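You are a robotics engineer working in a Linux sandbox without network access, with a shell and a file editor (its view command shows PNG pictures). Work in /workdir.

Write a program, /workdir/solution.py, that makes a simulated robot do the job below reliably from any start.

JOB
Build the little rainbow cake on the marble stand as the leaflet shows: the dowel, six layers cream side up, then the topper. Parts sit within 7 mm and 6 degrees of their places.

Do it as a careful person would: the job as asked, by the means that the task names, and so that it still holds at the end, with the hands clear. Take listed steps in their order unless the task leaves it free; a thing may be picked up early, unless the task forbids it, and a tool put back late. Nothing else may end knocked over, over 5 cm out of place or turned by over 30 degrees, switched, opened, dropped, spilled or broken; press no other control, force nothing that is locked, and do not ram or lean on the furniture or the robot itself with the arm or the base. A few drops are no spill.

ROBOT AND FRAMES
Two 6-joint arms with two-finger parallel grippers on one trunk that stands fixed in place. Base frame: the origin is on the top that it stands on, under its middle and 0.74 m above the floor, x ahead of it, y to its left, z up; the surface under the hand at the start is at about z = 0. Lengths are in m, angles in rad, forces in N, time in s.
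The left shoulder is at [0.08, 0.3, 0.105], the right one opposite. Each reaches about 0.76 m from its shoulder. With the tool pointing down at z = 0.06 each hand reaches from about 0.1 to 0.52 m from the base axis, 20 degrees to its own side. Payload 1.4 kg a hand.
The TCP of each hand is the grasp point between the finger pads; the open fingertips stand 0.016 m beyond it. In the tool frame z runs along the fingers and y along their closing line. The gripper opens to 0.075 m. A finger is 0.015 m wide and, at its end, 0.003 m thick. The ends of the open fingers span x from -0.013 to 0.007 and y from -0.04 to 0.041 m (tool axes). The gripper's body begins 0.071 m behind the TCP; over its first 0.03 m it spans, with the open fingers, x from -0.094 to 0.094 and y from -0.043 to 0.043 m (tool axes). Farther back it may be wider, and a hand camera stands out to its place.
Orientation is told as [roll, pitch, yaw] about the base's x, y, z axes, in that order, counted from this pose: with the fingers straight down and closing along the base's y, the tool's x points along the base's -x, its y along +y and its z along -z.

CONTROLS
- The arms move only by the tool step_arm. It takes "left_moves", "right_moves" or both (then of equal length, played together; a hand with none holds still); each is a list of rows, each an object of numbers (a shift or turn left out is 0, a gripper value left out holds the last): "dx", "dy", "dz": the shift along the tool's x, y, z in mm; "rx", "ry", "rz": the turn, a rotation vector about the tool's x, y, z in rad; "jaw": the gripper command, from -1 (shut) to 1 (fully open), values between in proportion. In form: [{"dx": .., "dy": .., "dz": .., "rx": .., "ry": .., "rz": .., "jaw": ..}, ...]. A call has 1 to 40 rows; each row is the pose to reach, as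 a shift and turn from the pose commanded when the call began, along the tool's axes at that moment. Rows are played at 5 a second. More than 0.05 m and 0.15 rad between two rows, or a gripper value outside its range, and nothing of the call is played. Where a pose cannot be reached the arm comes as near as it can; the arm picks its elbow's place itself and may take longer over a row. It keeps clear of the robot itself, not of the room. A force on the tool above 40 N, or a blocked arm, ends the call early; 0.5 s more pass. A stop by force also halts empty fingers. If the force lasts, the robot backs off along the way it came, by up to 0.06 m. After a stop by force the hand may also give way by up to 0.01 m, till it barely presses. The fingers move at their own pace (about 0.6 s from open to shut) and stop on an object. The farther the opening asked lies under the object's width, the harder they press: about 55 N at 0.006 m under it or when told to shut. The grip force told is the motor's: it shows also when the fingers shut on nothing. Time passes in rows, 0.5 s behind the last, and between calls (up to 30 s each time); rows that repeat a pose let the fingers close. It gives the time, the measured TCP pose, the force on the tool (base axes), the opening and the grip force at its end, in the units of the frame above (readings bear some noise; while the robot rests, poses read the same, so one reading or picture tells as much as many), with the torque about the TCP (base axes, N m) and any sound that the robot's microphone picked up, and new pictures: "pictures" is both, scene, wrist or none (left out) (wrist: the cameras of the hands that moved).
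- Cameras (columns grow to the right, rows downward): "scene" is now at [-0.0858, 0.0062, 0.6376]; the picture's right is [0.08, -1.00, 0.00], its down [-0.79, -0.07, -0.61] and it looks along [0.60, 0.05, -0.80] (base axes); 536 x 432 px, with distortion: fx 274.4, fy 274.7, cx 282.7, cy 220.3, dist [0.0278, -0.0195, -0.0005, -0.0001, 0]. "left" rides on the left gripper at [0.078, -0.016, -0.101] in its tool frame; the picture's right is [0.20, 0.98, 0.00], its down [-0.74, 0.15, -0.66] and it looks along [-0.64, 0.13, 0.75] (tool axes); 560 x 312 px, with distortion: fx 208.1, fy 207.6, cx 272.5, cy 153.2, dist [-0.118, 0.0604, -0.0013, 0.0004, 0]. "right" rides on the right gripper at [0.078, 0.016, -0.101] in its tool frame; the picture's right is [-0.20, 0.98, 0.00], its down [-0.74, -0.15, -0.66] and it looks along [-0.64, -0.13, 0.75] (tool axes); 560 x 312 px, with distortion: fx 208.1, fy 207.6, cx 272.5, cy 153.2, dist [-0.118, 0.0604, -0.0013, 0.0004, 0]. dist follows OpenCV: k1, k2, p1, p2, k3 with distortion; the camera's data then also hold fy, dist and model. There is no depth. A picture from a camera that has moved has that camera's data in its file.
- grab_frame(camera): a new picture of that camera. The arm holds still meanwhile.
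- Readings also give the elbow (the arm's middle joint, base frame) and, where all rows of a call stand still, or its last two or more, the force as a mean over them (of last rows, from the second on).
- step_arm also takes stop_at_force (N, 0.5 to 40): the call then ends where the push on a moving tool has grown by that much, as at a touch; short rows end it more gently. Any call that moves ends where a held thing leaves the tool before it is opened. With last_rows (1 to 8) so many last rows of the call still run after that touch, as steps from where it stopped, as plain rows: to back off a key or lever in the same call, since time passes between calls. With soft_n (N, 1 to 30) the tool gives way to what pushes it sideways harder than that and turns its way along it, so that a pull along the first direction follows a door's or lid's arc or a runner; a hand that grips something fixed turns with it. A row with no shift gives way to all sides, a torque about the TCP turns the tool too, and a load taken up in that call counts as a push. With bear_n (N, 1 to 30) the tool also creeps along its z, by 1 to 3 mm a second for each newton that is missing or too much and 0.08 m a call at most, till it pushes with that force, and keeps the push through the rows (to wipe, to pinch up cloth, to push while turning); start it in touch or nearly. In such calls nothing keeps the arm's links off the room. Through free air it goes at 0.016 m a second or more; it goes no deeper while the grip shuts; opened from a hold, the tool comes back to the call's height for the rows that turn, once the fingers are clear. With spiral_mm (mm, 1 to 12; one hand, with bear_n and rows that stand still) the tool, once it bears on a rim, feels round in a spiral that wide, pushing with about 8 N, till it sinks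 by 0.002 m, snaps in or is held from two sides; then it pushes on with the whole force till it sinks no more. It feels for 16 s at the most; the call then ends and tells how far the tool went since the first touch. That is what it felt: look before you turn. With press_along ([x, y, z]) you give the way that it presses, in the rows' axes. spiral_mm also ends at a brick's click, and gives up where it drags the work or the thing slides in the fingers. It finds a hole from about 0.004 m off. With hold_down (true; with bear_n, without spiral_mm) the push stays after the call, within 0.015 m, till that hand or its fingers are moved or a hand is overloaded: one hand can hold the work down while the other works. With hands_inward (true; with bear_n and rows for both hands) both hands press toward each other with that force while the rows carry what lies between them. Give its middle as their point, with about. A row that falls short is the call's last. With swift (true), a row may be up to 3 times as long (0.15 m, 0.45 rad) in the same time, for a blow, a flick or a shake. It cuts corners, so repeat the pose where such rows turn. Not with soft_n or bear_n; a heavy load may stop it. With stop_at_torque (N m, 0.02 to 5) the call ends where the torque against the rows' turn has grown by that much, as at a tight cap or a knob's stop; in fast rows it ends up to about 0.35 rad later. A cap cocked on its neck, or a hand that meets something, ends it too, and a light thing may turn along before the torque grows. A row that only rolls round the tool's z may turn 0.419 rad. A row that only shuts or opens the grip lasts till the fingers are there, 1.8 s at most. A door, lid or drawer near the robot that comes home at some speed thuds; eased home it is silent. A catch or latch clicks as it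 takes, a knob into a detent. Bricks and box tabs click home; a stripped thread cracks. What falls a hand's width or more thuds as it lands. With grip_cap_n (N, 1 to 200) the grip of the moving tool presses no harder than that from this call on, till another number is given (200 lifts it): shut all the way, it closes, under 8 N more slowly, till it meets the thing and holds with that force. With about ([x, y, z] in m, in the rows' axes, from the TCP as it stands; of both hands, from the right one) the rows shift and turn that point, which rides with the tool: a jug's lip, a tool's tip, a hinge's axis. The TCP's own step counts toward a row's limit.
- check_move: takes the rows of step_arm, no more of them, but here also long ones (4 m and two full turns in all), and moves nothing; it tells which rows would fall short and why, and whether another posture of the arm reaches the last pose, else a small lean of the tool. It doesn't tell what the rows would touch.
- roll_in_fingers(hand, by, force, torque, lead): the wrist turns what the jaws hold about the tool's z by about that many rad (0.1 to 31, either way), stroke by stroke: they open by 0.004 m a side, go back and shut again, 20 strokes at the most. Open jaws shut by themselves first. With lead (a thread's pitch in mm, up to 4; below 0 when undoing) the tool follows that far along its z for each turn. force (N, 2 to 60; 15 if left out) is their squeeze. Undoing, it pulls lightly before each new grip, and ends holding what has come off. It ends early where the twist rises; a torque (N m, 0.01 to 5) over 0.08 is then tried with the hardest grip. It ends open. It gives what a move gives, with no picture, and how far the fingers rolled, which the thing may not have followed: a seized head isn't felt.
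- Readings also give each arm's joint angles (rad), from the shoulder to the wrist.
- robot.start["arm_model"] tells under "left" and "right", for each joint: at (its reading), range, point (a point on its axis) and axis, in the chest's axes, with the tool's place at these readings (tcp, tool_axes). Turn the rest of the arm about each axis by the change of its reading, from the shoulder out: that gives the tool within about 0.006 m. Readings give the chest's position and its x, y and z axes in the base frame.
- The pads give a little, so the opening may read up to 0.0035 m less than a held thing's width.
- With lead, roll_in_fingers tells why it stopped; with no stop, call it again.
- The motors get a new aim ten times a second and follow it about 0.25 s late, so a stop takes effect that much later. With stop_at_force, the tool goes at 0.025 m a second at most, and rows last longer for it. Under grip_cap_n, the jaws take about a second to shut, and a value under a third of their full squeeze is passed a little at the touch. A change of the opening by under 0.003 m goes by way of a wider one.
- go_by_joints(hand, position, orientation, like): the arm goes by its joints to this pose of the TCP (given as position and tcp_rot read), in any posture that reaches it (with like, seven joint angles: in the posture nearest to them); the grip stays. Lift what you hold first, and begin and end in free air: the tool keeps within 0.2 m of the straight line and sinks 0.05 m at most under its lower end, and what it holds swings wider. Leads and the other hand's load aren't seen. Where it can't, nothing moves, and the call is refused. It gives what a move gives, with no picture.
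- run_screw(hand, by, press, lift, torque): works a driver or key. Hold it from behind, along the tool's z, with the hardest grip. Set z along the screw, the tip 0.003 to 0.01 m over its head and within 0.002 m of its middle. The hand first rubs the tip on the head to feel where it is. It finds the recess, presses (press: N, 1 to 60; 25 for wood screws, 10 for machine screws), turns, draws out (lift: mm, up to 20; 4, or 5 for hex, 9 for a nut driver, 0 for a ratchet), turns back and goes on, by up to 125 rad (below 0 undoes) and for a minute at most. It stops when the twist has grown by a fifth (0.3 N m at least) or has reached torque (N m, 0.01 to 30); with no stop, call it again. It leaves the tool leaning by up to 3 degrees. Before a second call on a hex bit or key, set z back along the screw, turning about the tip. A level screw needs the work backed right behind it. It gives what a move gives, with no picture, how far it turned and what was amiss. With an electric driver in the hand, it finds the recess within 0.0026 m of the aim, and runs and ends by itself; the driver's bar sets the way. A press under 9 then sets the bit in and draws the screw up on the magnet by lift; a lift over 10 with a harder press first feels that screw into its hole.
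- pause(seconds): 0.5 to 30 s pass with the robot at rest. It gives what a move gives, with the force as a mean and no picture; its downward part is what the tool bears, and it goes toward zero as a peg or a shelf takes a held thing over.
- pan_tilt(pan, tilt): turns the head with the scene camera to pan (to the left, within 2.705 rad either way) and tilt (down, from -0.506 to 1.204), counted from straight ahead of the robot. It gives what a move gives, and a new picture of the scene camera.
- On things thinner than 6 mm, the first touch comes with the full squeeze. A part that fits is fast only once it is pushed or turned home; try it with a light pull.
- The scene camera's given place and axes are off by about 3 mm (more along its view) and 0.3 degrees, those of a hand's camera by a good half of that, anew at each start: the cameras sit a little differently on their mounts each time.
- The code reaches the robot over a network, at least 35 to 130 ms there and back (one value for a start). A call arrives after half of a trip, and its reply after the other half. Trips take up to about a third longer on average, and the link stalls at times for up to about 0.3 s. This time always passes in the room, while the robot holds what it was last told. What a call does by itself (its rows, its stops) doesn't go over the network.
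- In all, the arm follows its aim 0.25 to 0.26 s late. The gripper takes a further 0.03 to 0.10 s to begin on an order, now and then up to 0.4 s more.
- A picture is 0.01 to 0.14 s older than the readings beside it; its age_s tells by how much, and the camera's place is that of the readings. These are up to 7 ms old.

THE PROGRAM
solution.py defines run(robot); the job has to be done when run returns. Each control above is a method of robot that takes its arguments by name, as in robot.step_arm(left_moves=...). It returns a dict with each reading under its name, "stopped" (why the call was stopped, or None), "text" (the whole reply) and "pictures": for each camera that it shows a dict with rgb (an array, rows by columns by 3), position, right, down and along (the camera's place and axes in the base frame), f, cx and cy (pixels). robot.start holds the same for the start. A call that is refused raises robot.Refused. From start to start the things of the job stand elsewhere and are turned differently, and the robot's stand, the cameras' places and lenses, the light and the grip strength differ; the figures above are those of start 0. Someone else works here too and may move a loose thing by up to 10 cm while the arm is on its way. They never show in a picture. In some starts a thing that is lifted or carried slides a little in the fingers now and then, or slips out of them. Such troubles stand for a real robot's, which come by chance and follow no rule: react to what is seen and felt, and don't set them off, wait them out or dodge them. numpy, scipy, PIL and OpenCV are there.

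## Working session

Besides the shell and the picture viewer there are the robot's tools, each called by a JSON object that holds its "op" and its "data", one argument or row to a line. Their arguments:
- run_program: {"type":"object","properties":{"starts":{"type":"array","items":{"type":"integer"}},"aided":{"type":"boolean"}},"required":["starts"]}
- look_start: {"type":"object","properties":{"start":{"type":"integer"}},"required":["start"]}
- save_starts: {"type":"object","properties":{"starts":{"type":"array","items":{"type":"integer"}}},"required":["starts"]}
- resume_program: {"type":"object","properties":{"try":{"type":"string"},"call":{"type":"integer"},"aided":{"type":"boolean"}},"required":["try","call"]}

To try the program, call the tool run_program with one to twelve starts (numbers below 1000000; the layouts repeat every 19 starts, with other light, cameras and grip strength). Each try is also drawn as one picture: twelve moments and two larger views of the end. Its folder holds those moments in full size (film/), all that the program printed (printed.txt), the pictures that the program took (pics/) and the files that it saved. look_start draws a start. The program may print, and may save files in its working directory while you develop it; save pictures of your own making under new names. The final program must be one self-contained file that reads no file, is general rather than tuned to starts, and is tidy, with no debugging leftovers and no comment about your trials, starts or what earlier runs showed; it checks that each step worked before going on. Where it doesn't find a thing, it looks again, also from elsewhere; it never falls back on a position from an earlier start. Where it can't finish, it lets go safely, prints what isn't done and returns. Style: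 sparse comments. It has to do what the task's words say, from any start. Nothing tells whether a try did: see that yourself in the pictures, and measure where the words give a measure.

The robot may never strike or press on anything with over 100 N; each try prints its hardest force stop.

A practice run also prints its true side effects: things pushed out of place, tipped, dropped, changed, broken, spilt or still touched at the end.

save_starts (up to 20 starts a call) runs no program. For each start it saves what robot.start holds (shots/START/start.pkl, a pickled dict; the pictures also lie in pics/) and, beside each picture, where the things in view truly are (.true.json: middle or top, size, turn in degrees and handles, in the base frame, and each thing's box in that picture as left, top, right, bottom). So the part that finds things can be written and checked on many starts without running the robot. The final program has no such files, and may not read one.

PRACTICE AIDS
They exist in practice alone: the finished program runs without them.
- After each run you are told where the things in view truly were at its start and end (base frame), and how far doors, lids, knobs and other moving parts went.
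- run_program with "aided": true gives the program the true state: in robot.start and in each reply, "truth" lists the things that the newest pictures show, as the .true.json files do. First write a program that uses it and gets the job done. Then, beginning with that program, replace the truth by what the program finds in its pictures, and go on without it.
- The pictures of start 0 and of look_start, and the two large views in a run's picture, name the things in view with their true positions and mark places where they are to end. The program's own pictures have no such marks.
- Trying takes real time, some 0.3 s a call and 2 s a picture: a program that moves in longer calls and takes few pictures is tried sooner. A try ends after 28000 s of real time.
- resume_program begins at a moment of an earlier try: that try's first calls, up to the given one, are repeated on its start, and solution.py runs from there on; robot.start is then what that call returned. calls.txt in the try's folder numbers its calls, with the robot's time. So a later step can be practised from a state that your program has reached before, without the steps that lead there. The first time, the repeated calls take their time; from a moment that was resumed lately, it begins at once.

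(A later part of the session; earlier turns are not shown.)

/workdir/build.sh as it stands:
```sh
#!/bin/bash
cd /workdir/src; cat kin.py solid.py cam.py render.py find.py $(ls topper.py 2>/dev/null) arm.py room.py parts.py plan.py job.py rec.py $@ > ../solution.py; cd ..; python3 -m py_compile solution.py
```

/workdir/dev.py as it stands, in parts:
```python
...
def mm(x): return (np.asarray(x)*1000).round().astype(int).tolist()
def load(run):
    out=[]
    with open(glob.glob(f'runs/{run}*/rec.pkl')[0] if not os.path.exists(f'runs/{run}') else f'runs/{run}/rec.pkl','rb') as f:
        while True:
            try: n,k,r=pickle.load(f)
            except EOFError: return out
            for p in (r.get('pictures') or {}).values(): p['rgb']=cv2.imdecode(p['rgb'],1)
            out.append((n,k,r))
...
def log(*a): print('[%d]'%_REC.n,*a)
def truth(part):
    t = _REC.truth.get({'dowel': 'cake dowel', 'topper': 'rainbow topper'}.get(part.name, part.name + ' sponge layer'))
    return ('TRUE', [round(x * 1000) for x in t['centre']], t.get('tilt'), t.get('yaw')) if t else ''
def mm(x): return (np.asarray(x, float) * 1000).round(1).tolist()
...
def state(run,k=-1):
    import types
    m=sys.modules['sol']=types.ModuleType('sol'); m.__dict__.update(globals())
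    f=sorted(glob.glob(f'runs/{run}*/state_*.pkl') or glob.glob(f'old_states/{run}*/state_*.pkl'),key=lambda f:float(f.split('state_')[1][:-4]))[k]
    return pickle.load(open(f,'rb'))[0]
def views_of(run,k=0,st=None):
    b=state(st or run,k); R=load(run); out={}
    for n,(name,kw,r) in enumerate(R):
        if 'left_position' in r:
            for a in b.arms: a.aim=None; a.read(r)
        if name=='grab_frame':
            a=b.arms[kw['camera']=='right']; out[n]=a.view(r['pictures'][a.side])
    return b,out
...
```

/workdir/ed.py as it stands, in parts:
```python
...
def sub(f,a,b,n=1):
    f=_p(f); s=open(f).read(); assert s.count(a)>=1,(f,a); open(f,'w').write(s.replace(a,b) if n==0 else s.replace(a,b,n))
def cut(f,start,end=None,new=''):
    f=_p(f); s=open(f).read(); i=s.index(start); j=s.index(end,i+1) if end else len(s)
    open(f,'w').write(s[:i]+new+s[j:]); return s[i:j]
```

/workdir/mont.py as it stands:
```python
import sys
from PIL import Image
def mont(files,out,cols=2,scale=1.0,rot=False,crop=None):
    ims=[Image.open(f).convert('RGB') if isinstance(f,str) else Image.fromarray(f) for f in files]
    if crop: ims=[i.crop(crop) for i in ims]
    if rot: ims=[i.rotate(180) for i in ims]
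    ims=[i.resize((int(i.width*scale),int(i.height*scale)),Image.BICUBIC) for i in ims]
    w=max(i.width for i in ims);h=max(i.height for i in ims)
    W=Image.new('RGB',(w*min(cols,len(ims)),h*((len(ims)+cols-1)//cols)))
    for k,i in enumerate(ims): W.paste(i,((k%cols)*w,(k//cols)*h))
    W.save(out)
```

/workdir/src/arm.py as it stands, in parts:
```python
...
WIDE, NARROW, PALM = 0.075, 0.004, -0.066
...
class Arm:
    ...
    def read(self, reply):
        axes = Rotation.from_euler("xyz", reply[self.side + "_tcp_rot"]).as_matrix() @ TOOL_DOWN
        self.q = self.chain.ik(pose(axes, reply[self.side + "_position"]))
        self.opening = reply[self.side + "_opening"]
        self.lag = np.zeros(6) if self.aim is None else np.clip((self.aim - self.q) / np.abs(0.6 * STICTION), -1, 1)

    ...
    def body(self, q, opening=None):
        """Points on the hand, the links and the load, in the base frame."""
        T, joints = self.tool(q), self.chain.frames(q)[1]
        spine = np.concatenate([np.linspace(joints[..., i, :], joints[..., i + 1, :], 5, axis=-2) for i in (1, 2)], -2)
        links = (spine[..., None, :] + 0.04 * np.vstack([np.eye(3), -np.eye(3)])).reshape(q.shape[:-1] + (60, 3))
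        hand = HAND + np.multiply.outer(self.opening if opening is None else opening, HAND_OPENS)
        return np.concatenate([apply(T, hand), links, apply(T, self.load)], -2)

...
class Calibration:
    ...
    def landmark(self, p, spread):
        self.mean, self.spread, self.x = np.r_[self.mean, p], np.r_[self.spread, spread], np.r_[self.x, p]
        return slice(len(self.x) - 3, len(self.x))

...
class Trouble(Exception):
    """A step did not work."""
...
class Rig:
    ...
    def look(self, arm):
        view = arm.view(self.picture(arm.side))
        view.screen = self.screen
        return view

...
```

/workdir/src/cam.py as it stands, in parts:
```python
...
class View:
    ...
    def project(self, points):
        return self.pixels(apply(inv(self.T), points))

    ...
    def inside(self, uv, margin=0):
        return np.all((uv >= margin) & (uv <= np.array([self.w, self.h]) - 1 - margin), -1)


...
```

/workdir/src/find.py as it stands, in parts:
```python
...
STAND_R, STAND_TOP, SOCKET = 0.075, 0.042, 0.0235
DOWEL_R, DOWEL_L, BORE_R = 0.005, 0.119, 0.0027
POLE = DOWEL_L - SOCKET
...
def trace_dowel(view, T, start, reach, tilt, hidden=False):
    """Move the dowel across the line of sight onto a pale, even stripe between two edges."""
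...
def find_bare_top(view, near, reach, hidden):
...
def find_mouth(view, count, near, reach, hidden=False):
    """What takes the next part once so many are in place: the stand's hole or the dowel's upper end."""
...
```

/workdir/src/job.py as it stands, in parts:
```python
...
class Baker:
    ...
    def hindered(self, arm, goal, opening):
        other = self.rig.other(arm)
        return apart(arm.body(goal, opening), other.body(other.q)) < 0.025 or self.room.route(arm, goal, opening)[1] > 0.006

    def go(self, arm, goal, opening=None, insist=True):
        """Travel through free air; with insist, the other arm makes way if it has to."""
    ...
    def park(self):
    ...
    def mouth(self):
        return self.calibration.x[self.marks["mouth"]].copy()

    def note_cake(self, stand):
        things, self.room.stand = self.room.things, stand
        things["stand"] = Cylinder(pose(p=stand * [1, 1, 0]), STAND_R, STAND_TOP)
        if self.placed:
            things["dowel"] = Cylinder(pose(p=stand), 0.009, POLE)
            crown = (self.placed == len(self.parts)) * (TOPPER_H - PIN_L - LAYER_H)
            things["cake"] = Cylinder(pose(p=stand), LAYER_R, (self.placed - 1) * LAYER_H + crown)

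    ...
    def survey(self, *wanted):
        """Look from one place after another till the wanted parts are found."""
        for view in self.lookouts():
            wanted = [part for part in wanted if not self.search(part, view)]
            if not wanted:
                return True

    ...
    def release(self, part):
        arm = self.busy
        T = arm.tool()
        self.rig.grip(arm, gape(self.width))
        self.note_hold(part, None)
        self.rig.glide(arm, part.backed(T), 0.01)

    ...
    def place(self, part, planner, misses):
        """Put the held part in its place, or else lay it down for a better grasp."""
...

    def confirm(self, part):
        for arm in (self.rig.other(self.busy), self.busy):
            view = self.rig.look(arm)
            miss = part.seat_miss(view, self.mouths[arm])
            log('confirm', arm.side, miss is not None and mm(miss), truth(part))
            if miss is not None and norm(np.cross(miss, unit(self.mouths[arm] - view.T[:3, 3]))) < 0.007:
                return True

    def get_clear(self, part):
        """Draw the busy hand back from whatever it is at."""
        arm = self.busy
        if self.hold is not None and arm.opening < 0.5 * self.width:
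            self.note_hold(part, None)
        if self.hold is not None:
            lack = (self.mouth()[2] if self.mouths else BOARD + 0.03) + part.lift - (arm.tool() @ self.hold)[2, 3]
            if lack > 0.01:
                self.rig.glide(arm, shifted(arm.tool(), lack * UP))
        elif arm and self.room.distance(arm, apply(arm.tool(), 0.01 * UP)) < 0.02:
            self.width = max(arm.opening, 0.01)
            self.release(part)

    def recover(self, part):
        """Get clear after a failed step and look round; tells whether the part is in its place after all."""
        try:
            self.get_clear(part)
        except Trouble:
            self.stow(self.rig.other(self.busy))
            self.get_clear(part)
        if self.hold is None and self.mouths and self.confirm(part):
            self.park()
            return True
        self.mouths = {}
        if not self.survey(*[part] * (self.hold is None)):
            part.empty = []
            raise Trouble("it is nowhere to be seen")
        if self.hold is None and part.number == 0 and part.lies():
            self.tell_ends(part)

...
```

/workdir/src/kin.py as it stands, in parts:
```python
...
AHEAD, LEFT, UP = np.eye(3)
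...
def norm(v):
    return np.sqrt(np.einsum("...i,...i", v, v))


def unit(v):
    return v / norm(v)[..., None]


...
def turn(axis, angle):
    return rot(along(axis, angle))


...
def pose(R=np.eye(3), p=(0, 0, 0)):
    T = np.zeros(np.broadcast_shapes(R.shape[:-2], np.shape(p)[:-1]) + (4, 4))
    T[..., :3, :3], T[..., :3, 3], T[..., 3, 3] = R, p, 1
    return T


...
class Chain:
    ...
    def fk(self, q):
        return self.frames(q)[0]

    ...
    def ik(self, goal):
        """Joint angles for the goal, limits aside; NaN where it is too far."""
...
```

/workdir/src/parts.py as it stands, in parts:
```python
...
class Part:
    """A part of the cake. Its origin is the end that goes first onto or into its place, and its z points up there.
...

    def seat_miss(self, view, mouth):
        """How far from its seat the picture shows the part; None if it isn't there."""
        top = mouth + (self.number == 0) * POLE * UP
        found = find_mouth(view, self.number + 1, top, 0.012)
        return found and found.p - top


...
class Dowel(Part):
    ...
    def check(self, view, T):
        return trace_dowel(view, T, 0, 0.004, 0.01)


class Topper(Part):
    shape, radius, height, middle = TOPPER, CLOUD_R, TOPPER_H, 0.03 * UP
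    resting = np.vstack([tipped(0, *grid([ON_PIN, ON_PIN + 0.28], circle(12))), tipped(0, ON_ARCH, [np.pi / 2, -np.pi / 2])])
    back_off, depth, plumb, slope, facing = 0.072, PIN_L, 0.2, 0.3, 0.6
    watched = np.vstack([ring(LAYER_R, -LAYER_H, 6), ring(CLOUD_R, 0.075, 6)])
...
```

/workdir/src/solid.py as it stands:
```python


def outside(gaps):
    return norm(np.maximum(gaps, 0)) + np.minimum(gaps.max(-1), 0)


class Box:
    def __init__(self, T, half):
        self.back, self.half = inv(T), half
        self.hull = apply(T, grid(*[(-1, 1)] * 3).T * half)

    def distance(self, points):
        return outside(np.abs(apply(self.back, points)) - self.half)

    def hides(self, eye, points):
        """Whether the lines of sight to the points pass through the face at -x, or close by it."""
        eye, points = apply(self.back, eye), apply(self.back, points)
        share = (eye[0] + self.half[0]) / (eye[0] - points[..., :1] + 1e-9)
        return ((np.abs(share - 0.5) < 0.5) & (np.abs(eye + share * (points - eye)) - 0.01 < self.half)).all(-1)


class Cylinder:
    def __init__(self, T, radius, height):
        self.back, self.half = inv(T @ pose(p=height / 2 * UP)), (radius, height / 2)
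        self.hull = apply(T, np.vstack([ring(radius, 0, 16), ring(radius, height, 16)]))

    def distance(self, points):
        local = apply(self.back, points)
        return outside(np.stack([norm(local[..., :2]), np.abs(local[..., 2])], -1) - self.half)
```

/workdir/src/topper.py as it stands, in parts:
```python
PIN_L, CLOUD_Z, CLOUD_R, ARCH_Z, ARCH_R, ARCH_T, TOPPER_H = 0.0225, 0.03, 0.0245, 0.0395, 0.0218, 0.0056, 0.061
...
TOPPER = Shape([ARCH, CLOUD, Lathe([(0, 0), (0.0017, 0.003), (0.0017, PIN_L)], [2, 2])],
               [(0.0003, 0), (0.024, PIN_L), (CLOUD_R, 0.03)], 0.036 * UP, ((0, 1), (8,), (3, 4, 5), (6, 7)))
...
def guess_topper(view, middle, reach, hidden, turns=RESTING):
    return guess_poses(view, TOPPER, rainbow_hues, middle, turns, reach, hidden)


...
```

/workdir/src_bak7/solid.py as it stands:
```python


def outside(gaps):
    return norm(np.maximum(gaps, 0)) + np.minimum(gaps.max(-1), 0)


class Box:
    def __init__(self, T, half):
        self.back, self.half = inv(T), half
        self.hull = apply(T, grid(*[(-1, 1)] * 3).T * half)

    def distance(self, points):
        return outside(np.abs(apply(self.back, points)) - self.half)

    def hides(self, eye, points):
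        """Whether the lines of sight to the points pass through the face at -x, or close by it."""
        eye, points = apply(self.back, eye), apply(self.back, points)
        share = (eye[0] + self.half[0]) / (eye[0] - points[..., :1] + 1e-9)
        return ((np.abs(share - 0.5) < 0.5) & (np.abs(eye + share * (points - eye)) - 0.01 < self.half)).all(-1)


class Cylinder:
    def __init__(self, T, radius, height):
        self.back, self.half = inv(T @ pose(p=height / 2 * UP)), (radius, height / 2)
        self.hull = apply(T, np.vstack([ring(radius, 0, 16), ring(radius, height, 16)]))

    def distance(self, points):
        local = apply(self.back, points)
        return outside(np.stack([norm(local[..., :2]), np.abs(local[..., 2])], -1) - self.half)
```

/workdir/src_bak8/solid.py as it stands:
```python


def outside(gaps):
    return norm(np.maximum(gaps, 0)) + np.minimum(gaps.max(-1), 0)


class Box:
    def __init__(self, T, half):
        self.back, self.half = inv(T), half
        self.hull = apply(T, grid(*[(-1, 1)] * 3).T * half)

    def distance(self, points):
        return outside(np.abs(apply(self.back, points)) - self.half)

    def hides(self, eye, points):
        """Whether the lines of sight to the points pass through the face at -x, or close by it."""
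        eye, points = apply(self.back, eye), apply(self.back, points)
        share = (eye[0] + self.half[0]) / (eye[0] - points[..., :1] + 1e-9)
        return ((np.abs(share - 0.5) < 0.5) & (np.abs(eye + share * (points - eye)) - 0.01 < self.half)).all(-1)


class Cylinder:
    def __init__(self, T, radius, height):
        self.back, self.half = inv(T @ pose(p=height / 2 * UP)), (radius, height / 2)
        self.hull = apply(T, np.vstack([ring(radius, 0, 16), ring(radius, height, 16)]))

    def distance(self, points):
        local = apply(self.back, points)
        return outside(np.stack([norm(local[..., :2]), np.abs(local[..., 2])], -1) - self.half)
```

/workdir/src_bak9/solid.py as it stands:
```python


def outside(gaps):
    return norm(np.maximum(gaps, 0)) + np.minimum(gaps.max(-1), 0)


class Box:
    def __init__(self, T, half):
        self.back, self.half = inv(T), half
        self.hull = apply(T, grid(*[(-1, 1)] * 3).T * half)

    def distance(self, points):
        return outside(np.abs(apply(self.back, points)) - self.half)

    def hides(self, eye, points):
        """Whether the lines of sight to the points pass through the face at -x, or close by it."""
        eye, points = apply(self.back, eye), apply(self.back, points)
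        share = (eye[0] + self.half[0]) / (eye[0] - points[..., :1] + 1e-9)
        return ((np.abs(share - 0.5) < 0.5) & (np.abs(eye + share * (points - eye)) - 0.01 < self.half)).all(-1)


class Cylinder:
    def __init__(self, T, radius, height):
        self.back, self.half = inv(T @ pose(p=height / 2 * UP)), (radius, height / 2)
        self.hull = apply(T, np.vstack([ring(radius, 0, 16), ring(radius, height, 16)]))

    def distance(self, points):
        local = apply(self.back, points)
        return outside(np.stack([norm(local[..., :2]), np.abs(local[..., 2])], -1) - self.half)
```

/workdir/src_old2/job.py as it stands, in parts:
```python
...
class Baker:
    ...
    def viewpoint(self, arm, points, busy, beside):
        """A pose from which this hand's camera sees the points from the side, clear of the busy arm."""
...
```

```bash
cd /workdir && ./build.sh && echo ok
```

```text
ok
```

{"op": "run_program", "data": {
  "starts": [177],
  "aided": true
}}

```text
start 177: the program ran to its end; ended at 425 s after 218 calls; force stops 0; side effects: none; picture: runs/040_start177/film.png
truly, at the start (base frame, m): marble cake stand middle [0.263, 0.092, 0.025], turned -32.0 degrees; cake dowel middle [0.451, -0.1, 0.074], turned -90.0 degrees; purple sponge layer middle [0.463, 0.303, 0.017], turned -75.0 degrees; blue sponge layer middle [0.378, -0.115, 0.016], turned -16.0 degrees; green sponge layer middle [0.342, 0.246, 0.017], turned 106.0 degrees; yellow sponge layer middle [0.195, -0.084, 0.016], turned -122.0 degrees; orange sponge layer middle [0.51, 0.026, 0.014], turned 170.0 degrees; red sponge layer middle [0.246, 0.341, 0.017], turned 106.0 degrees; rainbow topper middle [0.523, -0.092, 0.023], turned -91.0 degrees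; pink sponge layer middle [0.351, -0.2, 0.016], turned -90.0 degrees; dowel rest middle [0.451, -0.13, 0.023], turned -90.0 degrees; brown sponge layer middle [0.256, -0.2, 0.016], turned -90.0 degrees; rainbow cake leaflet middle [0.616, 0.31, 0.133], turned -90.0 degrees; grey backdrop board middle [0.341, 0.07, 0.004], turned -90.0 degrees; tea towel middle [0.285, 0.547, 0.021], its own corners [[0.403, 0.566, 0.001], [0.276, 0.62, 0.001], [0.217, 0.479, 0.001], [0.245, 0.436, 0.0]], 22% lying open
truly, at the end (base frame, m): marble cake stand middle [0.263, 0.092, 0.025], turned -32.0 degrees; purple sponge layer middle [0.263, 0.092, 0.05], turned -111.0 degrees; blue sponge layer middle [0.262, 0.092, 0.066], turned 29.0 degrees; green sponge layer middle [0.262, 0.092, 0.082], turned 76.0 degrees; yellow sponge layer middle [0.263, 0.091, 0.098], turned -104.0 degrees; orange sponge layer middle [0.263, 0.091, 0.114], turned 139.0 degrees; red sponge layer middle [0.261, 0.091, 0.13], turned 12.0 degrees; rainbow topper middle [0.263, 0.092, 0.148], turned -68.0 degrees; tea towel middle [0.284, 0.546, 0.021], its own corners [[0.403, 0.566, 0.001], [0.276, 0.62, 0.001], [0.216, 0.479, 0.001], [0.245, 0.436, 0.0]], 22% lying open; brown sponge layer middle [0.256, -0.2, 0.016], turned -90.0 degrees; pink sponge layer middle [0.351, -0.2, 0.016], turned -90.0 degrees; rainbow cake leaflet middle [0.616, 0.31, 0.133], turned -90.0 degrees; dowel rest middle [0.452, -0.13, 0.023], turned -91.0 degrees; grey backdrop board middle [0.341, 0.07, 0.004], turned -90.0 degrees
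The cake is built.
```

```bash
cd /workdir && ls runs/039_start177/film; sed -n 18,30p runs/039_start177/calls.txt | cut -c1-160; cat > t110.py <<'E'
from dev import *
R=load('039_start177')
for n,(name,k,r) in enumerate(R[:40]):
    T={t['name']:t for t in r.get('truth') or []}
    s=T.get('marble cake stand'); d=T.get('cake dowel')
    print(n,name,round(r.get('t',0),1), s and (mm(s['centre']),s.get('yaw'),s.get('tilt')), d and (mm(d['centre']),d.get('tilt')))
E
python3 t110.py | sed -n 15,40p
```

```text
00_0s.png
01_46s.png
02_81s.png
03_110s.png
04_149s.png
05_187s.png
06_239s.png
07_288s.png
08_345s.png
09_358s.png
10_387s.png
11_415s.png
18 39.9 s step_arm
19 40.0 s grab_frame
20 41.3 s step_arm
21 43.7 s step_arm
22 45.9 s step_arm
23 48.0 s step_arm
24 49.2 s step_arm
25 50.6 s step_arm
26 51.8 s step_arm
27 54.8 s step_arm
28 55.6 s go_by_joints
29 60.5 s step_arm
30 61.3 s go_by_joints
14 grab_frame 0 ([263.0, 92.0, 25.0], -32.0, 0) ([451.0, -100.0, 74.0], 0)
15 grab_frame 0 ([263.0, 92.0, 25.0], -32.0, 0) ([451.0, -100.0, 74.0], 0)
16 step_arm 31.5 ([263.0, 92.0, 25.0], -32.0, 0) ([451.0, -100.0, 74.0], 0)
17 grab_frame 0 ([263.0, 92.0, 25.0], -32.0, 0) ([451.0, -100.0, 74.0], 0)
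18 step_arm 39.9 ([263.0, 92.0, 25.0], -32.0, 0) ([451.0, -100.0, 74.0], 0)
19 grab_frame 0 ([263.0, 92.0, 25.0], -32.0, 0) ([451.0, -100.0, 74.0], 0)
20 step_arm 41.3 ([263.0, 92.0, 25.0], -32.0, 0) ([451.0, -100.0, 74.0], 0)
21 step_arm 43.7 ([263.0, 92.0, 25.0], -32.0, 0) ([451.0, -99.0, 111.0], 1)
22 step_arm 45.9 ([317.0, 57.0, 25.0], -31.0, 0) ([450.0, -100.0, 111.0], 1)
23 step_arm 48.0 ([317.0, 57.0, 25.0], -31.0, 0) ([315.0, 59.0, 153.0], 0)
24 step_arm 49.2 ([317.0, 57.0, 25.0], -31.0, 0) ([317.0, 57.0, 78.0], 0)
25 step_arm 50.6 ([317.0, 57.0, 25.0], -31.0, 0) ([317.0, 57.0, 78.0], 0)
26 step_arm 51.8 ([317.0, 57.0, 25.0], -31.0, 0) ([317.0, 57.0, 78.0], 0)
27 step_arm 54.8 ([317.0, 57.0, 25.0], -31.0, 0) ([317.0, 57.0, 78.0], 0)
28 go_by_joints 55.6 ([317.0, 57.0, 25.0], -31.0, 0) ([317.0, 57.0, 78.0], 0)
29 step_arm 60.5 ([317.0, 57.0, 25.0], -31.0, 0) ([317.0, 57.0, 78.0], 0)
30 go_by_joints 61.3 ([317.0, 57.0, 25.0], -31.0, 0) ([317.0, 57.0, 78.0], 0)
31 pan_tilt 62.3 ([317.0, 57.0, 25.0], -31.0, 0) ([317.0, 57.0, 78.0], 0)
32 pan_tilt 65.9 ([317.0, 57.0, 25.0], -31.0, 0) ([317.0, 57.0, 78.0], 0)
33 step_arm 73.4 ([315.0, 61.0, 34.0], -30.0, 10) ([310.0, 71.0, 86.0], 13)
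34 grab_frame 0 ([315.0, 61.0, 34.0], -30.0, 10) ([311.0, 72.0, 86.0], 13)
35 step_arm 77.4 ([316.0, 61.0, 34.0], -30.0, 10) ([311.0, 72.0, 86.0], 14)
36 grab_frame 0 ([316.0, 61.0, 34.0], -30.0, 10) ([311.0, 72.0, 86.0], 14)
37 step_arm 81.0 ([316.0, 62.0, 34.0], -30.0, 10) ([311.0, 73.0, 86.0], 14)
38 go_by_joints 81.8 ([316.0, 62.0, 34.0], -30.0, 10) ([311.0, 73.0, 86.0], 14)
39 step_arm 86.7 ([318.0, 58.0, 25.0], -30.0, 0) ([318.0, 58.0, 78.0], 0)
```

```bash
cd /workdir && cat > t111.py <<'E'
from dev import *
R=load('039_start177')
for n in (21,22,23):
    name,k,r=R[n]
    print(n,list(k),len(list(k.values())[0]), r['left_position'], r['left_ft_force'], r['right_position'])
b=state('039_start177',0)
a=b.arms[0]
a.aim=None; a.read(R[21][2]); T0=a.chain.fk(a.q)
stand=Cylinder(pose(p=np.array([.263,.092,0])),STAND_R,STAND_TOP)
for row in R[22][1]['left_moves']:
    T=T0@pose(Rotation.from_rotvec([row['rx'],row['ry'],row['rz']]).as_matrix(),np.array([row['dx'],row['dy'],row['dz']])/1000)
    q=a.chain.ik(T)
    print(mm(T[:3,3]), mm(stand.distance(a.body(q)).min()))
E
python3 t111.py
```

```text
21 ['right_moves'] 9 [0.2364, 0.1394, 0.1699] [2.3, -1.4, 2.2] [0.4512, -0.1061, 0.1216]
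22 ['left_moves'] 6 [0.27, 0.2444, 0.0737] [3.1, -2.0, 3.3] [0.4499, -0.1064, 0.1223]
23 ['right_moves'] 7 [0.2712, 0.2435, 0.074] [2.7, -2.3, 2.5] [0.3216, 0.0454, 0.1659]
[249.6, 159.4, 151.1] 97.4
[259.7, 180.8, 132.3] 78.6
[266.6, 203.1, 113.7] 60.3
[270.1, 225.7, 95.3] 49.5
[270.2, 248.0, 77.2] 50.8
[270.2, 248.0, 77.2] 50.8
```

```bash
cd /workdir && cat > t112.py <<'E'
from dev import *
import re
for run in sorted(glob.glob('runs/038_*'))+sorted(glob.glob('runs/036_*')):
    run=run.split('/')[1]
    try: b,V=views_of(run,0)
    except Exception as e: print(run,e); continue
    top=b.mouth()
    L=open(f'runs/{run}/log.txt').read()
    conf=[int(x) for x in re.findall(r'\[(\d+) \d+s\] confirm',L)]
    out=[]
    for n in [k for k in sorted(V) if 7<k<16]+conf[:1]:
        v=V[n]
        if not v.inside(v.project(np.array([top,top-POLE*UP]))).all(): continue
        f=find_bare_top(v,top,0.03,False)
        T=pose(p=(f.p if f else top)-DOWEL_L*UP)
        out.append((n, round(float(f.match),2) if f else None, round(float(trace_dowel(v,T,SOCKET,0.003,0.03).match),2), round(float(trace_dowel(v,T,SOCKET,0.03,0.06).match),2)))
    print(run,out)
E
python3 t112.py
```

```text
038_start150 [(8, 0.07, 0.0, 0.0), (9, None, -0.47, 0.06), (11, 0.17, -0.67, -0.66), (12, 0.19, -0.69, -0.02), (14, 0.2, -0.68, -0.58), (15, 0.22, -0.42, -0.39), (54, 0.36, 0.66, 0.68)]
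038_start154 [(8, 0.16, 0.0, 0.41), (9, 0.17, -0.0, 0.0), (11, None, -0.75, -0.48), (12, 0.1, -0.49, -0.26), (14, 0.25, -0.56, -0.51), (15, 0.09, 0.0, 0.09), (40, 0.22, 0.6, 0.6)]
038_start155 [(8, 0.28, -0.53, -0.39), (9, 0.08, -0.49, -0.4), (14, 0.06, -0.33, -0.3), (15, 0.15, -0.6, -0.11), (41, 0.13, 0.51, 0.51)]
038_start156 [(8, 0.11, 0.0, 0.14), (9, 0.09, 0.0, 0.17), (11, 0.07, -0.61, -0.55), (12, 0.07, -0.35, -0.37), (14, 0.12, -0.62, -0.46), (15, 0.27, -0.46, -0.36), (35, 0.22, 0.39, 0.39)]
038_start157 [(8, 0.13, 0.0, 0.0), (9, 0.14, -0.01, 0.0), (11, 0.1, -0.55, -0.54), (12, 0.18, -0.47, -0.19), (14, None, -0.74, 0.01), (15, 0.24, -0.46, -0.29), (41, 0.36, 0.7, 0.72)]
038_start158 [(8, 0.33, -0.2, 0.0), (9, 0.16, -0.35, 0.02), (11, 0.2, -0.46, -0.32), (14, None, -0.48, -0.4), (15, None, -0.62, -0.26), (38, 0.2, 0.58, 0.59)]
038_start159 [(8, 0.17, 0.0, 0.31), (9, 0.13, 0.0, 0.0), (11, 0.21, -0.58, -0.31), (12, 0.15, -0.44, -0.25), (14, 0.3, -0.69, -0.55), (15, 0.08, -0.32, -0.07), (38, 0.24, 0.57, 0.57)]
038_start160 [(8, 0.15, -0.0, 0.0), (9, 0.22, -0.33, -0.28), (11, 0.26, -0.86, -0.68), (12, 0.21, -0.31, 0.0), (14, 0.18, -0.78, -0.71), (15, 0.27, -0.35, -0.33), (35, 0.42, 0.82, 0.83)]
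038_start161 [(8, 0.12, 0.0, 0.0), (9, 0.21, 0.01, 0.0), (11, None, -0.54, -0.23), (12, 0.25, -0.46, -0.44), (14, 0.17, 0.02, 0.02), (15, 0.27, -0.44, -0.37), (38, 0.17, 0.48, 0.48)]
038_start162 [(8, 0.3, -0.68, -0.62), (9, 0.46, -0.34, -0.29), (14, 0.14, -0.55, -0.51), (38, 0.45, 0.83, 0.85)]
038_start163 [(8, 0.15, -0.23, 0.0), (9, 0.25, -0.48, -0.08), (12, 0.24, -0.09, -0.08), (14, None, -0.62, -0.35), (15, None, -0.58, -0.22), (41, 0.24, 0.47, 0.47)]
038_start166 [(8, 0.16, 0.0, -0.0), (9, 0.21, -0.32, 0.03), (12, 0.18, -0.24, -0.23), (14, None, -0.47, -0.29), (15, 0.16, -0.11, -0.07), (38, 0.18, 0.27, 0.29)]
036_start122 [(8, 0.14, 0.0, 0.0), (9, 0.12, -0.35, -0.35), (11, 0.15, -0.87, -0.7), (12, 0.2, -0.61, -0.0), (14, 0.19, -0.83, -0.72), (15, 0.28, -0.36, -0.31), (38, 0.39, 0.7, 0.72)]
036_start128 [(8, 0.13, -0.15, 0.0), (9, 0.19, -0.37, 0.05), (12, 0.19, -0.2, -0.18), (14, None, -0.52, -0.31), (15, 0.18, -0.1, -0.04), (41, 0.27, 0.45, 0.47)]
036_start131 [(8, 0.07, 0.0, -0.0), (9, None, -0.47, 0.0), (11, 0.17, -0.8, -0.71), (12, 0.2, -0.52, -0.04), (14, 0.2, -0.69, -0.57), (15, 0.21, -0.43, -0.41), (38, 0.16, 0.39, 0.39)]
036_start133 [(8, 0.19, 0.0, 0.0), (9, 0.19, -0.02, 0.0), (11, 0.08, -0.49, -0.29), (14, 0.19, -0.67, -0.07), (15, 0.11, -0.39, -0.18), (47, 0.32, 0.71, 0.71)]
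036_start134 [(8, None, -0.78, 0.13), (9, 0.1, 0.0, 0.0), (11, 0.36, -0.21, 0.01), (12, 0.08, -0.46, -0.23), (14, 0.33, -0.58, -0.36), (15, 0.26, -0.08, -0.01), (47, 0.31, 0.63, 0.64)]
036_start135 [(8, 0.17, 0.0, 0.32), (9, 0.16, 0.0, 0.0), (11, 0.19, -0.82, -0.48), (12, None, -0.51, -0.31), (14, 0.25, -0.56, -0.49), (15, 0.08, -0.5, -0.0), (35, 0.23, 0.5, 0.5)]
036_start136 [(8, 0.25, -0.5, -0.4), (9, 0.1, -0.57, -0.4), (14, 0.07, -0.31, -0.16), (15, 0.17, -0.54, -0.13), (38, 0.11, 0.36, 0.36)]
036_start137 [(8, 0.11, 0.0, 0.08), (9, 0.1, 0.36, 0.18), (11, 0.09, -0.68, -0.59), (12, None, -0.42, -0.44), (14, 0.24, -0.52, -0.51), (15, 0.27, -0.41, -0.36), (35, 0.24, 0.54, 0.55)]
036_start138 [(8, 0.13, 0.0, 0.0), (9, 0.18, -0.0, 0.0), (11, 0.17, -0.53, -0.54), (12, 0.17, -0.43, -0.22), (14, 0.07, -0.77, -0.08), (15, 0.2, -0.42, -0.41), (48, 0.27, 0.69, 0.7)]
036_start139 [(8, 0.12, -0.33, 0.0), (9, 0.16, -0.38, 0.01), (11, 0.2, -0.45, -0.28), (14, None, -0.43, -0.4), (15, None, -0.57, -0.24), (44, 0.19, 0.47, 0.48)]
036_start140 [(8, 0.14, -0.0, 0.3), (9, 0.12, 0.0, 0.0), (11, None, -0.61, -0.17), (12, 0.15, -0.44, -0.25), (14, 0.14, -0.62, -0.46), (15, 0.11, -0.25, -0.06), (38, 0.19, 0.63, 0.63)]
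036_start141 [(8, 0.14, 0.0, 0.0), (9, 0.13, -0.37, -0.33), (11, 0.14, -0.89, -0.74), (12, 0.17, -0.45, 0.0), (14, 0.16, -0.81, -0.74), (15, 0.27, -0.41, -0.33), (35, 0.37, 0.71, 0.72)]
```

```bash
cd /workdir && cat > t113.py <<'E'
from dev import *
import re
res=[]
for run in sorted(glob.glob('runs/0[23]*/log.txt')):
    run=run.split('/')[1]
    L=open(f'runs/{run}/log.txt').read()
    if 'resume' in L or 'TROUBLE dowel' in L: continue
    try: b,V=views_of(run,0)
    except Exception as e: continue
    if b.placed!=1: continue
    top=b.mouth()
    conf=[int(x) for x in re.findall(r'\[(\d+) \d+s\] confirm',L)]
    v=V[conf[0]]
    f=find_mouth(v,1,top,0.03)
    if not f: print(run,'none'); continue
    T=pose(p=f.p-DOWEL_L*UP)
    res.append((round(float(trace_dowel(v,T,SOCKET,0.003,0.03).match),2),run[:3]+'_'+run[9:],conf[0]))
print(len(res),sorted(res)[:14])
E
time python3 t113.py
```

```text
88 [(0.26, '038_166', 38), (0.33, '034_118', 38), (0.35, '023_20', 37), (0.35, '036_136', 38), (0.36, '021_22', 36), (0.37, '028_21', 41), (0.38, '023_22', 35), (0.39, '021_20', 34), (0.39, '036_131', 38), (0.39, '038_156', 35), (0.4, '028_33', 40), (0.4, '039_173', 40), (0.41, '030_40', 40), (0.44, '034_116', 35)]
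real	3m41.234s
user	3m36.064s
sys	0m1.955s
```

```bash
cd /workdir && cat ed.py && cat > t114.py <<'E'
from ed import *
sub('parts','''    def seat_miss(self, view, mouth):
        """How far from its seat the picture shows the part; None if it isn't there."""
        top = mouth + (self.number == 0) * POLE * UP
        found = find_mouth(view, self.number + 1, top, 0.012)
        return found and found.p - top
''','''    def seat_miss(self, view, mouth, reach):
        """How far from its seat the picture shows the part; None if it isn't there."""
        found = find_mouth(view, self.number + 1, mouth, reach)
        return found and found.p - mouth
''')
sub('parts','''        return trace_dowel(view, T, 0, 0.004, 0.01)
''','''        return trace_dowel(view, T, 0, 0.004, 0.01)

    def seat_miss(self, view, mouth, reach):
        miss = super().seat_miss(view, mouth + POLE * UP, reach)
        if miss is not None and trace_dowel(view, pose(p=mouth + miss - SOCKET * UP), SOCKET, 0.003, 0.03).match > 0.12:
            return miss
''')
sub('parts','''    def seat_miss(self, view, mouth):
        seat = mouth - PIN_L * UP
        guess = guess_topper(view, seat + TOPPER.middle, 0.012, False''','''    def seat_miss(self, view, mouth, reach):
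        seat = mouth - PIN_L * UP
        guess = guess_topper(view, seat + TOPPER.middle, reach, False''')
cut('job','    def confirm(self, part):','    def get_clear(self, part):','''    def sees_seated(self, arm, part, mouth, reach):
        view = self.rig.look(arm)
        miss = part.seat_miss(view, mouth, reach)
        log('confirm', arm.side, miss is not None and mm(miss), truth(part))
        return miss is not None and norm(np.cross(miss, unit(mouth - view.T[:3, 3]))) < 0.6 * reach

    def confirm(self, part):
        return any(self.sees_seated(arm, part, self.mouths[arm], 0.012) for arm in (self.rig.other(self.busy), self.busy))

    def fell_home(self, part):
        """Whether a part that has left the fingers unseen has landed in its place."""
        mouth, top, verdicts = self.mouth(), self.room.stand + POLE * UP, []
        self.room.things["seat"] = Cylinder(pose(p=mouth - part.depth * UP), part.radius, part.height)
        try:
            for arm, other in itertools.permutations(self.arms):
                q = self.room.viewpoint(arm, top, self.parts[1].watched, other.body(other.q), top - other.chain.foot, Part.slope)
                if q is not None and all(verdicts):
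                    self.go(arm, q, NARROW)
                    verdicts.append(self.sees_seated(arm, part, mouth, 0.03))
            self.park()
        finally:
            del self.room.things["seat"]
        return verdicts and all(verdicts)

''')
sub('job','''        self.mouths = {}
        if not self.survey(*[part] * (self.hold is None)):
''','''        self.mouths = {}
        if self.hold is None and part.lifted and self.survey() and self.fell_home(part):
            return True
        if not self.survey(*[part] * (self.hold is None)):
''')
E
python3 t114.py; grep -n "def recover" -A22 src/job.py
```

```text
def _p(f): return f if '.' in f else f'src/{f}.py'
def sub(f,a,b,n=1):
    f=_p(f); s=open(f).read(); assert s.count(a)>=1,(f,a); open(f,'w').write(s.replace(a,b) if n==0 else s.replace(a,b,n))
def cut(f,start,end=None,new=''):
    f=_p(f); s=open(f).read(); i=s.index(start); j=s.index(end,i+1) if end else len(s)
    open(f,'w').write(s[:i]+new+s[j:]); return s[i:j]
450:    def recover(self, part):
451-        """Get clear after a failed step and look round; tells whether the part is in its place after all."""
452-        try:
453-            self.get_clear(part)
454-        except Trouble:
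455-            self.stow(self.rig.other(self.busy))
456-            self.get_clear(part)
457-        if self.hold is None and self.mouths and self.confirm(part):
458-            self.park()
459-            return True
460-        self.mouths = {}
461-        if self.hold is None and part.lifted and self.survey() and self.fell_home(part):
462-            return True
463-        if not self.survey(*[part] * (self.hold is None)):
464-            part.empty = []
465-            raise Trouble("it is nowhere to be seen")
466-        if self.hold is None and part.number == 0 and part.lies():
467-            self.tell_ends(part)
468-
469-    def add(self, part):
470-        failed, misses = part.T is None, 0
471-        for whim in (0, 0, 0.25, -0.25, 0, 0.45, -0.45, 0.1, -0.1, 0.3, -0.3, 0):
472-            self.arms[0].whim = self.arms[1].whim = whim * failed
```

```bash
cd /workdir && cat > t115.py <<'E'
from ed import *
cut('job','    def fell_home(self, part):','    def get_clear(self, part):','''    def verdicts(self, part):
        """Whether each hand, from a side of its own, sees the part in its place."""
        self.survey()
        top = self.room.stand + POLE * UP
        for arm, other in itertools.permutations(self.arms):
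            q = self.room.viewpoint(arm, top, self.parts[1].watched, other.body(other.q), top - other.chain.foot, Part.slope)
            if q is not None and not self.hindered(arm, q, arm.opening):
                self.go(arm, q, NARROW)
                yield self.sees_seated(arm, part, self.mouth(), 0.03)

    def fell_home(self, part):
        """Whether a part that has left the fingers is in its place after all."""
        self.room.things["seat"] = Cylinder(pose(p=self.mouth() - part.depth * UP), part.radius, part.height)
        try:
            verdicts = self.verdicts(part)
            seated = self.mouths and self.confirm(part) or next(verdicts, False) and all(verdicts)
            self.park()
            return seated
        finally:
            del self.room.things["seat"]
            self.mouths = {}

''')
cut('job','        if self.hold is None and self.mouths and self.confirm(part):','        if not self.survey(*[part]','''        if self.hold is None and part.lifted and self.fell_home(part):
            return True
        self.mouths = {}
''')
E
python3 t115.py; grep -n "def recover" -A18 src/job.py
cat > src/exp_home.py <<'E'

_MAXT = 12
_engage, _init, _pick = Baker.engage, Baker.__init__, Baker.pick
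_S = {}
def _new_init(self, robot):
    _init(self, robot)
    rng = np.random.default_rng(int(abs(robot.start['left_position'][2] * 1e4 + robot.start['right_position'][2] * 1e7)))
    order = rng.permutation(np.arange(1, 7))
    first, last = rng.random() < 0.5, rng.random() < 0.5
    _S.update(rng=rng, home={int(order[0])} | ({0} if first else set()) | ({7} if last else set()),
              shift={int(order[1])} | (set() if first else {0}) | (set() if last else {7}))
    log('PLAN', _S['home'], _S['shift'])
def _new_engage(self, part):
    T = _engage(self, part)
    if part.number in _S['home']:
        _S['home'].discard(part.number)
        log('DROP', part.number)
        self.release(part)
        self.mouths = {}
        raise Trouble('test home')
    return T
def _new_pick(self, part, planner):
    _pick(self, part, planner)
    if part.number in _S['shift']:
        _S['shift'].discard(part.number)
        rng = _S['rng']
        for _ in range(200):
            d = turn(UP, rng.uniform(0, 6.28))[:, 0] * rng.uniform(0.02, 0.1)
            p = self.room.stand + d
            if 0.2 < p[0] < 0.38 and abs(p[1]) < 0.12: break
        log('SHIFT', part.number, mm(d))
        self.note_cake(p)
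        self.marks['mouth'] = self.calibration.landmark(self.mouth() + d, [0.003, 0.003, 0.001])
        planner.mouth = self.mouth()
Baker.engage, Baker.__init__, Baker.pick = _new_engage, _new_init, _new_pick
E
./build.sh exp_home.py
```

```text
457:    def recover(self, part):
458-        """Get clear after a failed step and look round; tells whether the part is in its place after all."""
459-        try:
460-            self.get_clear(part)
461-        except Trouble:
462-            self.stow(self.rig.other(self.busy))
463-            self.get_clear(part)
464-        if self.hold is None and part.lifted and self.fell_home(part):
465-            return True
466-        self.mouths = {}
467-        if not self.survey(*[part] * (self.hold is None)):
468-            part.empty = []
469-            raise Trouble("it is nowhere to be seen")
470-        if self.hold is None and part.number == 0 and part.lies():
471-            self.tell_ends(part)
472-
473-    def add(self, part):
474-        failed, misses = part.T is None, 0
475-        for whim in (0, 0, 0.25, -0.25, 0, 0.45, -0.45, 0.1, -0.1, 0.3, -0.3, 0):
```

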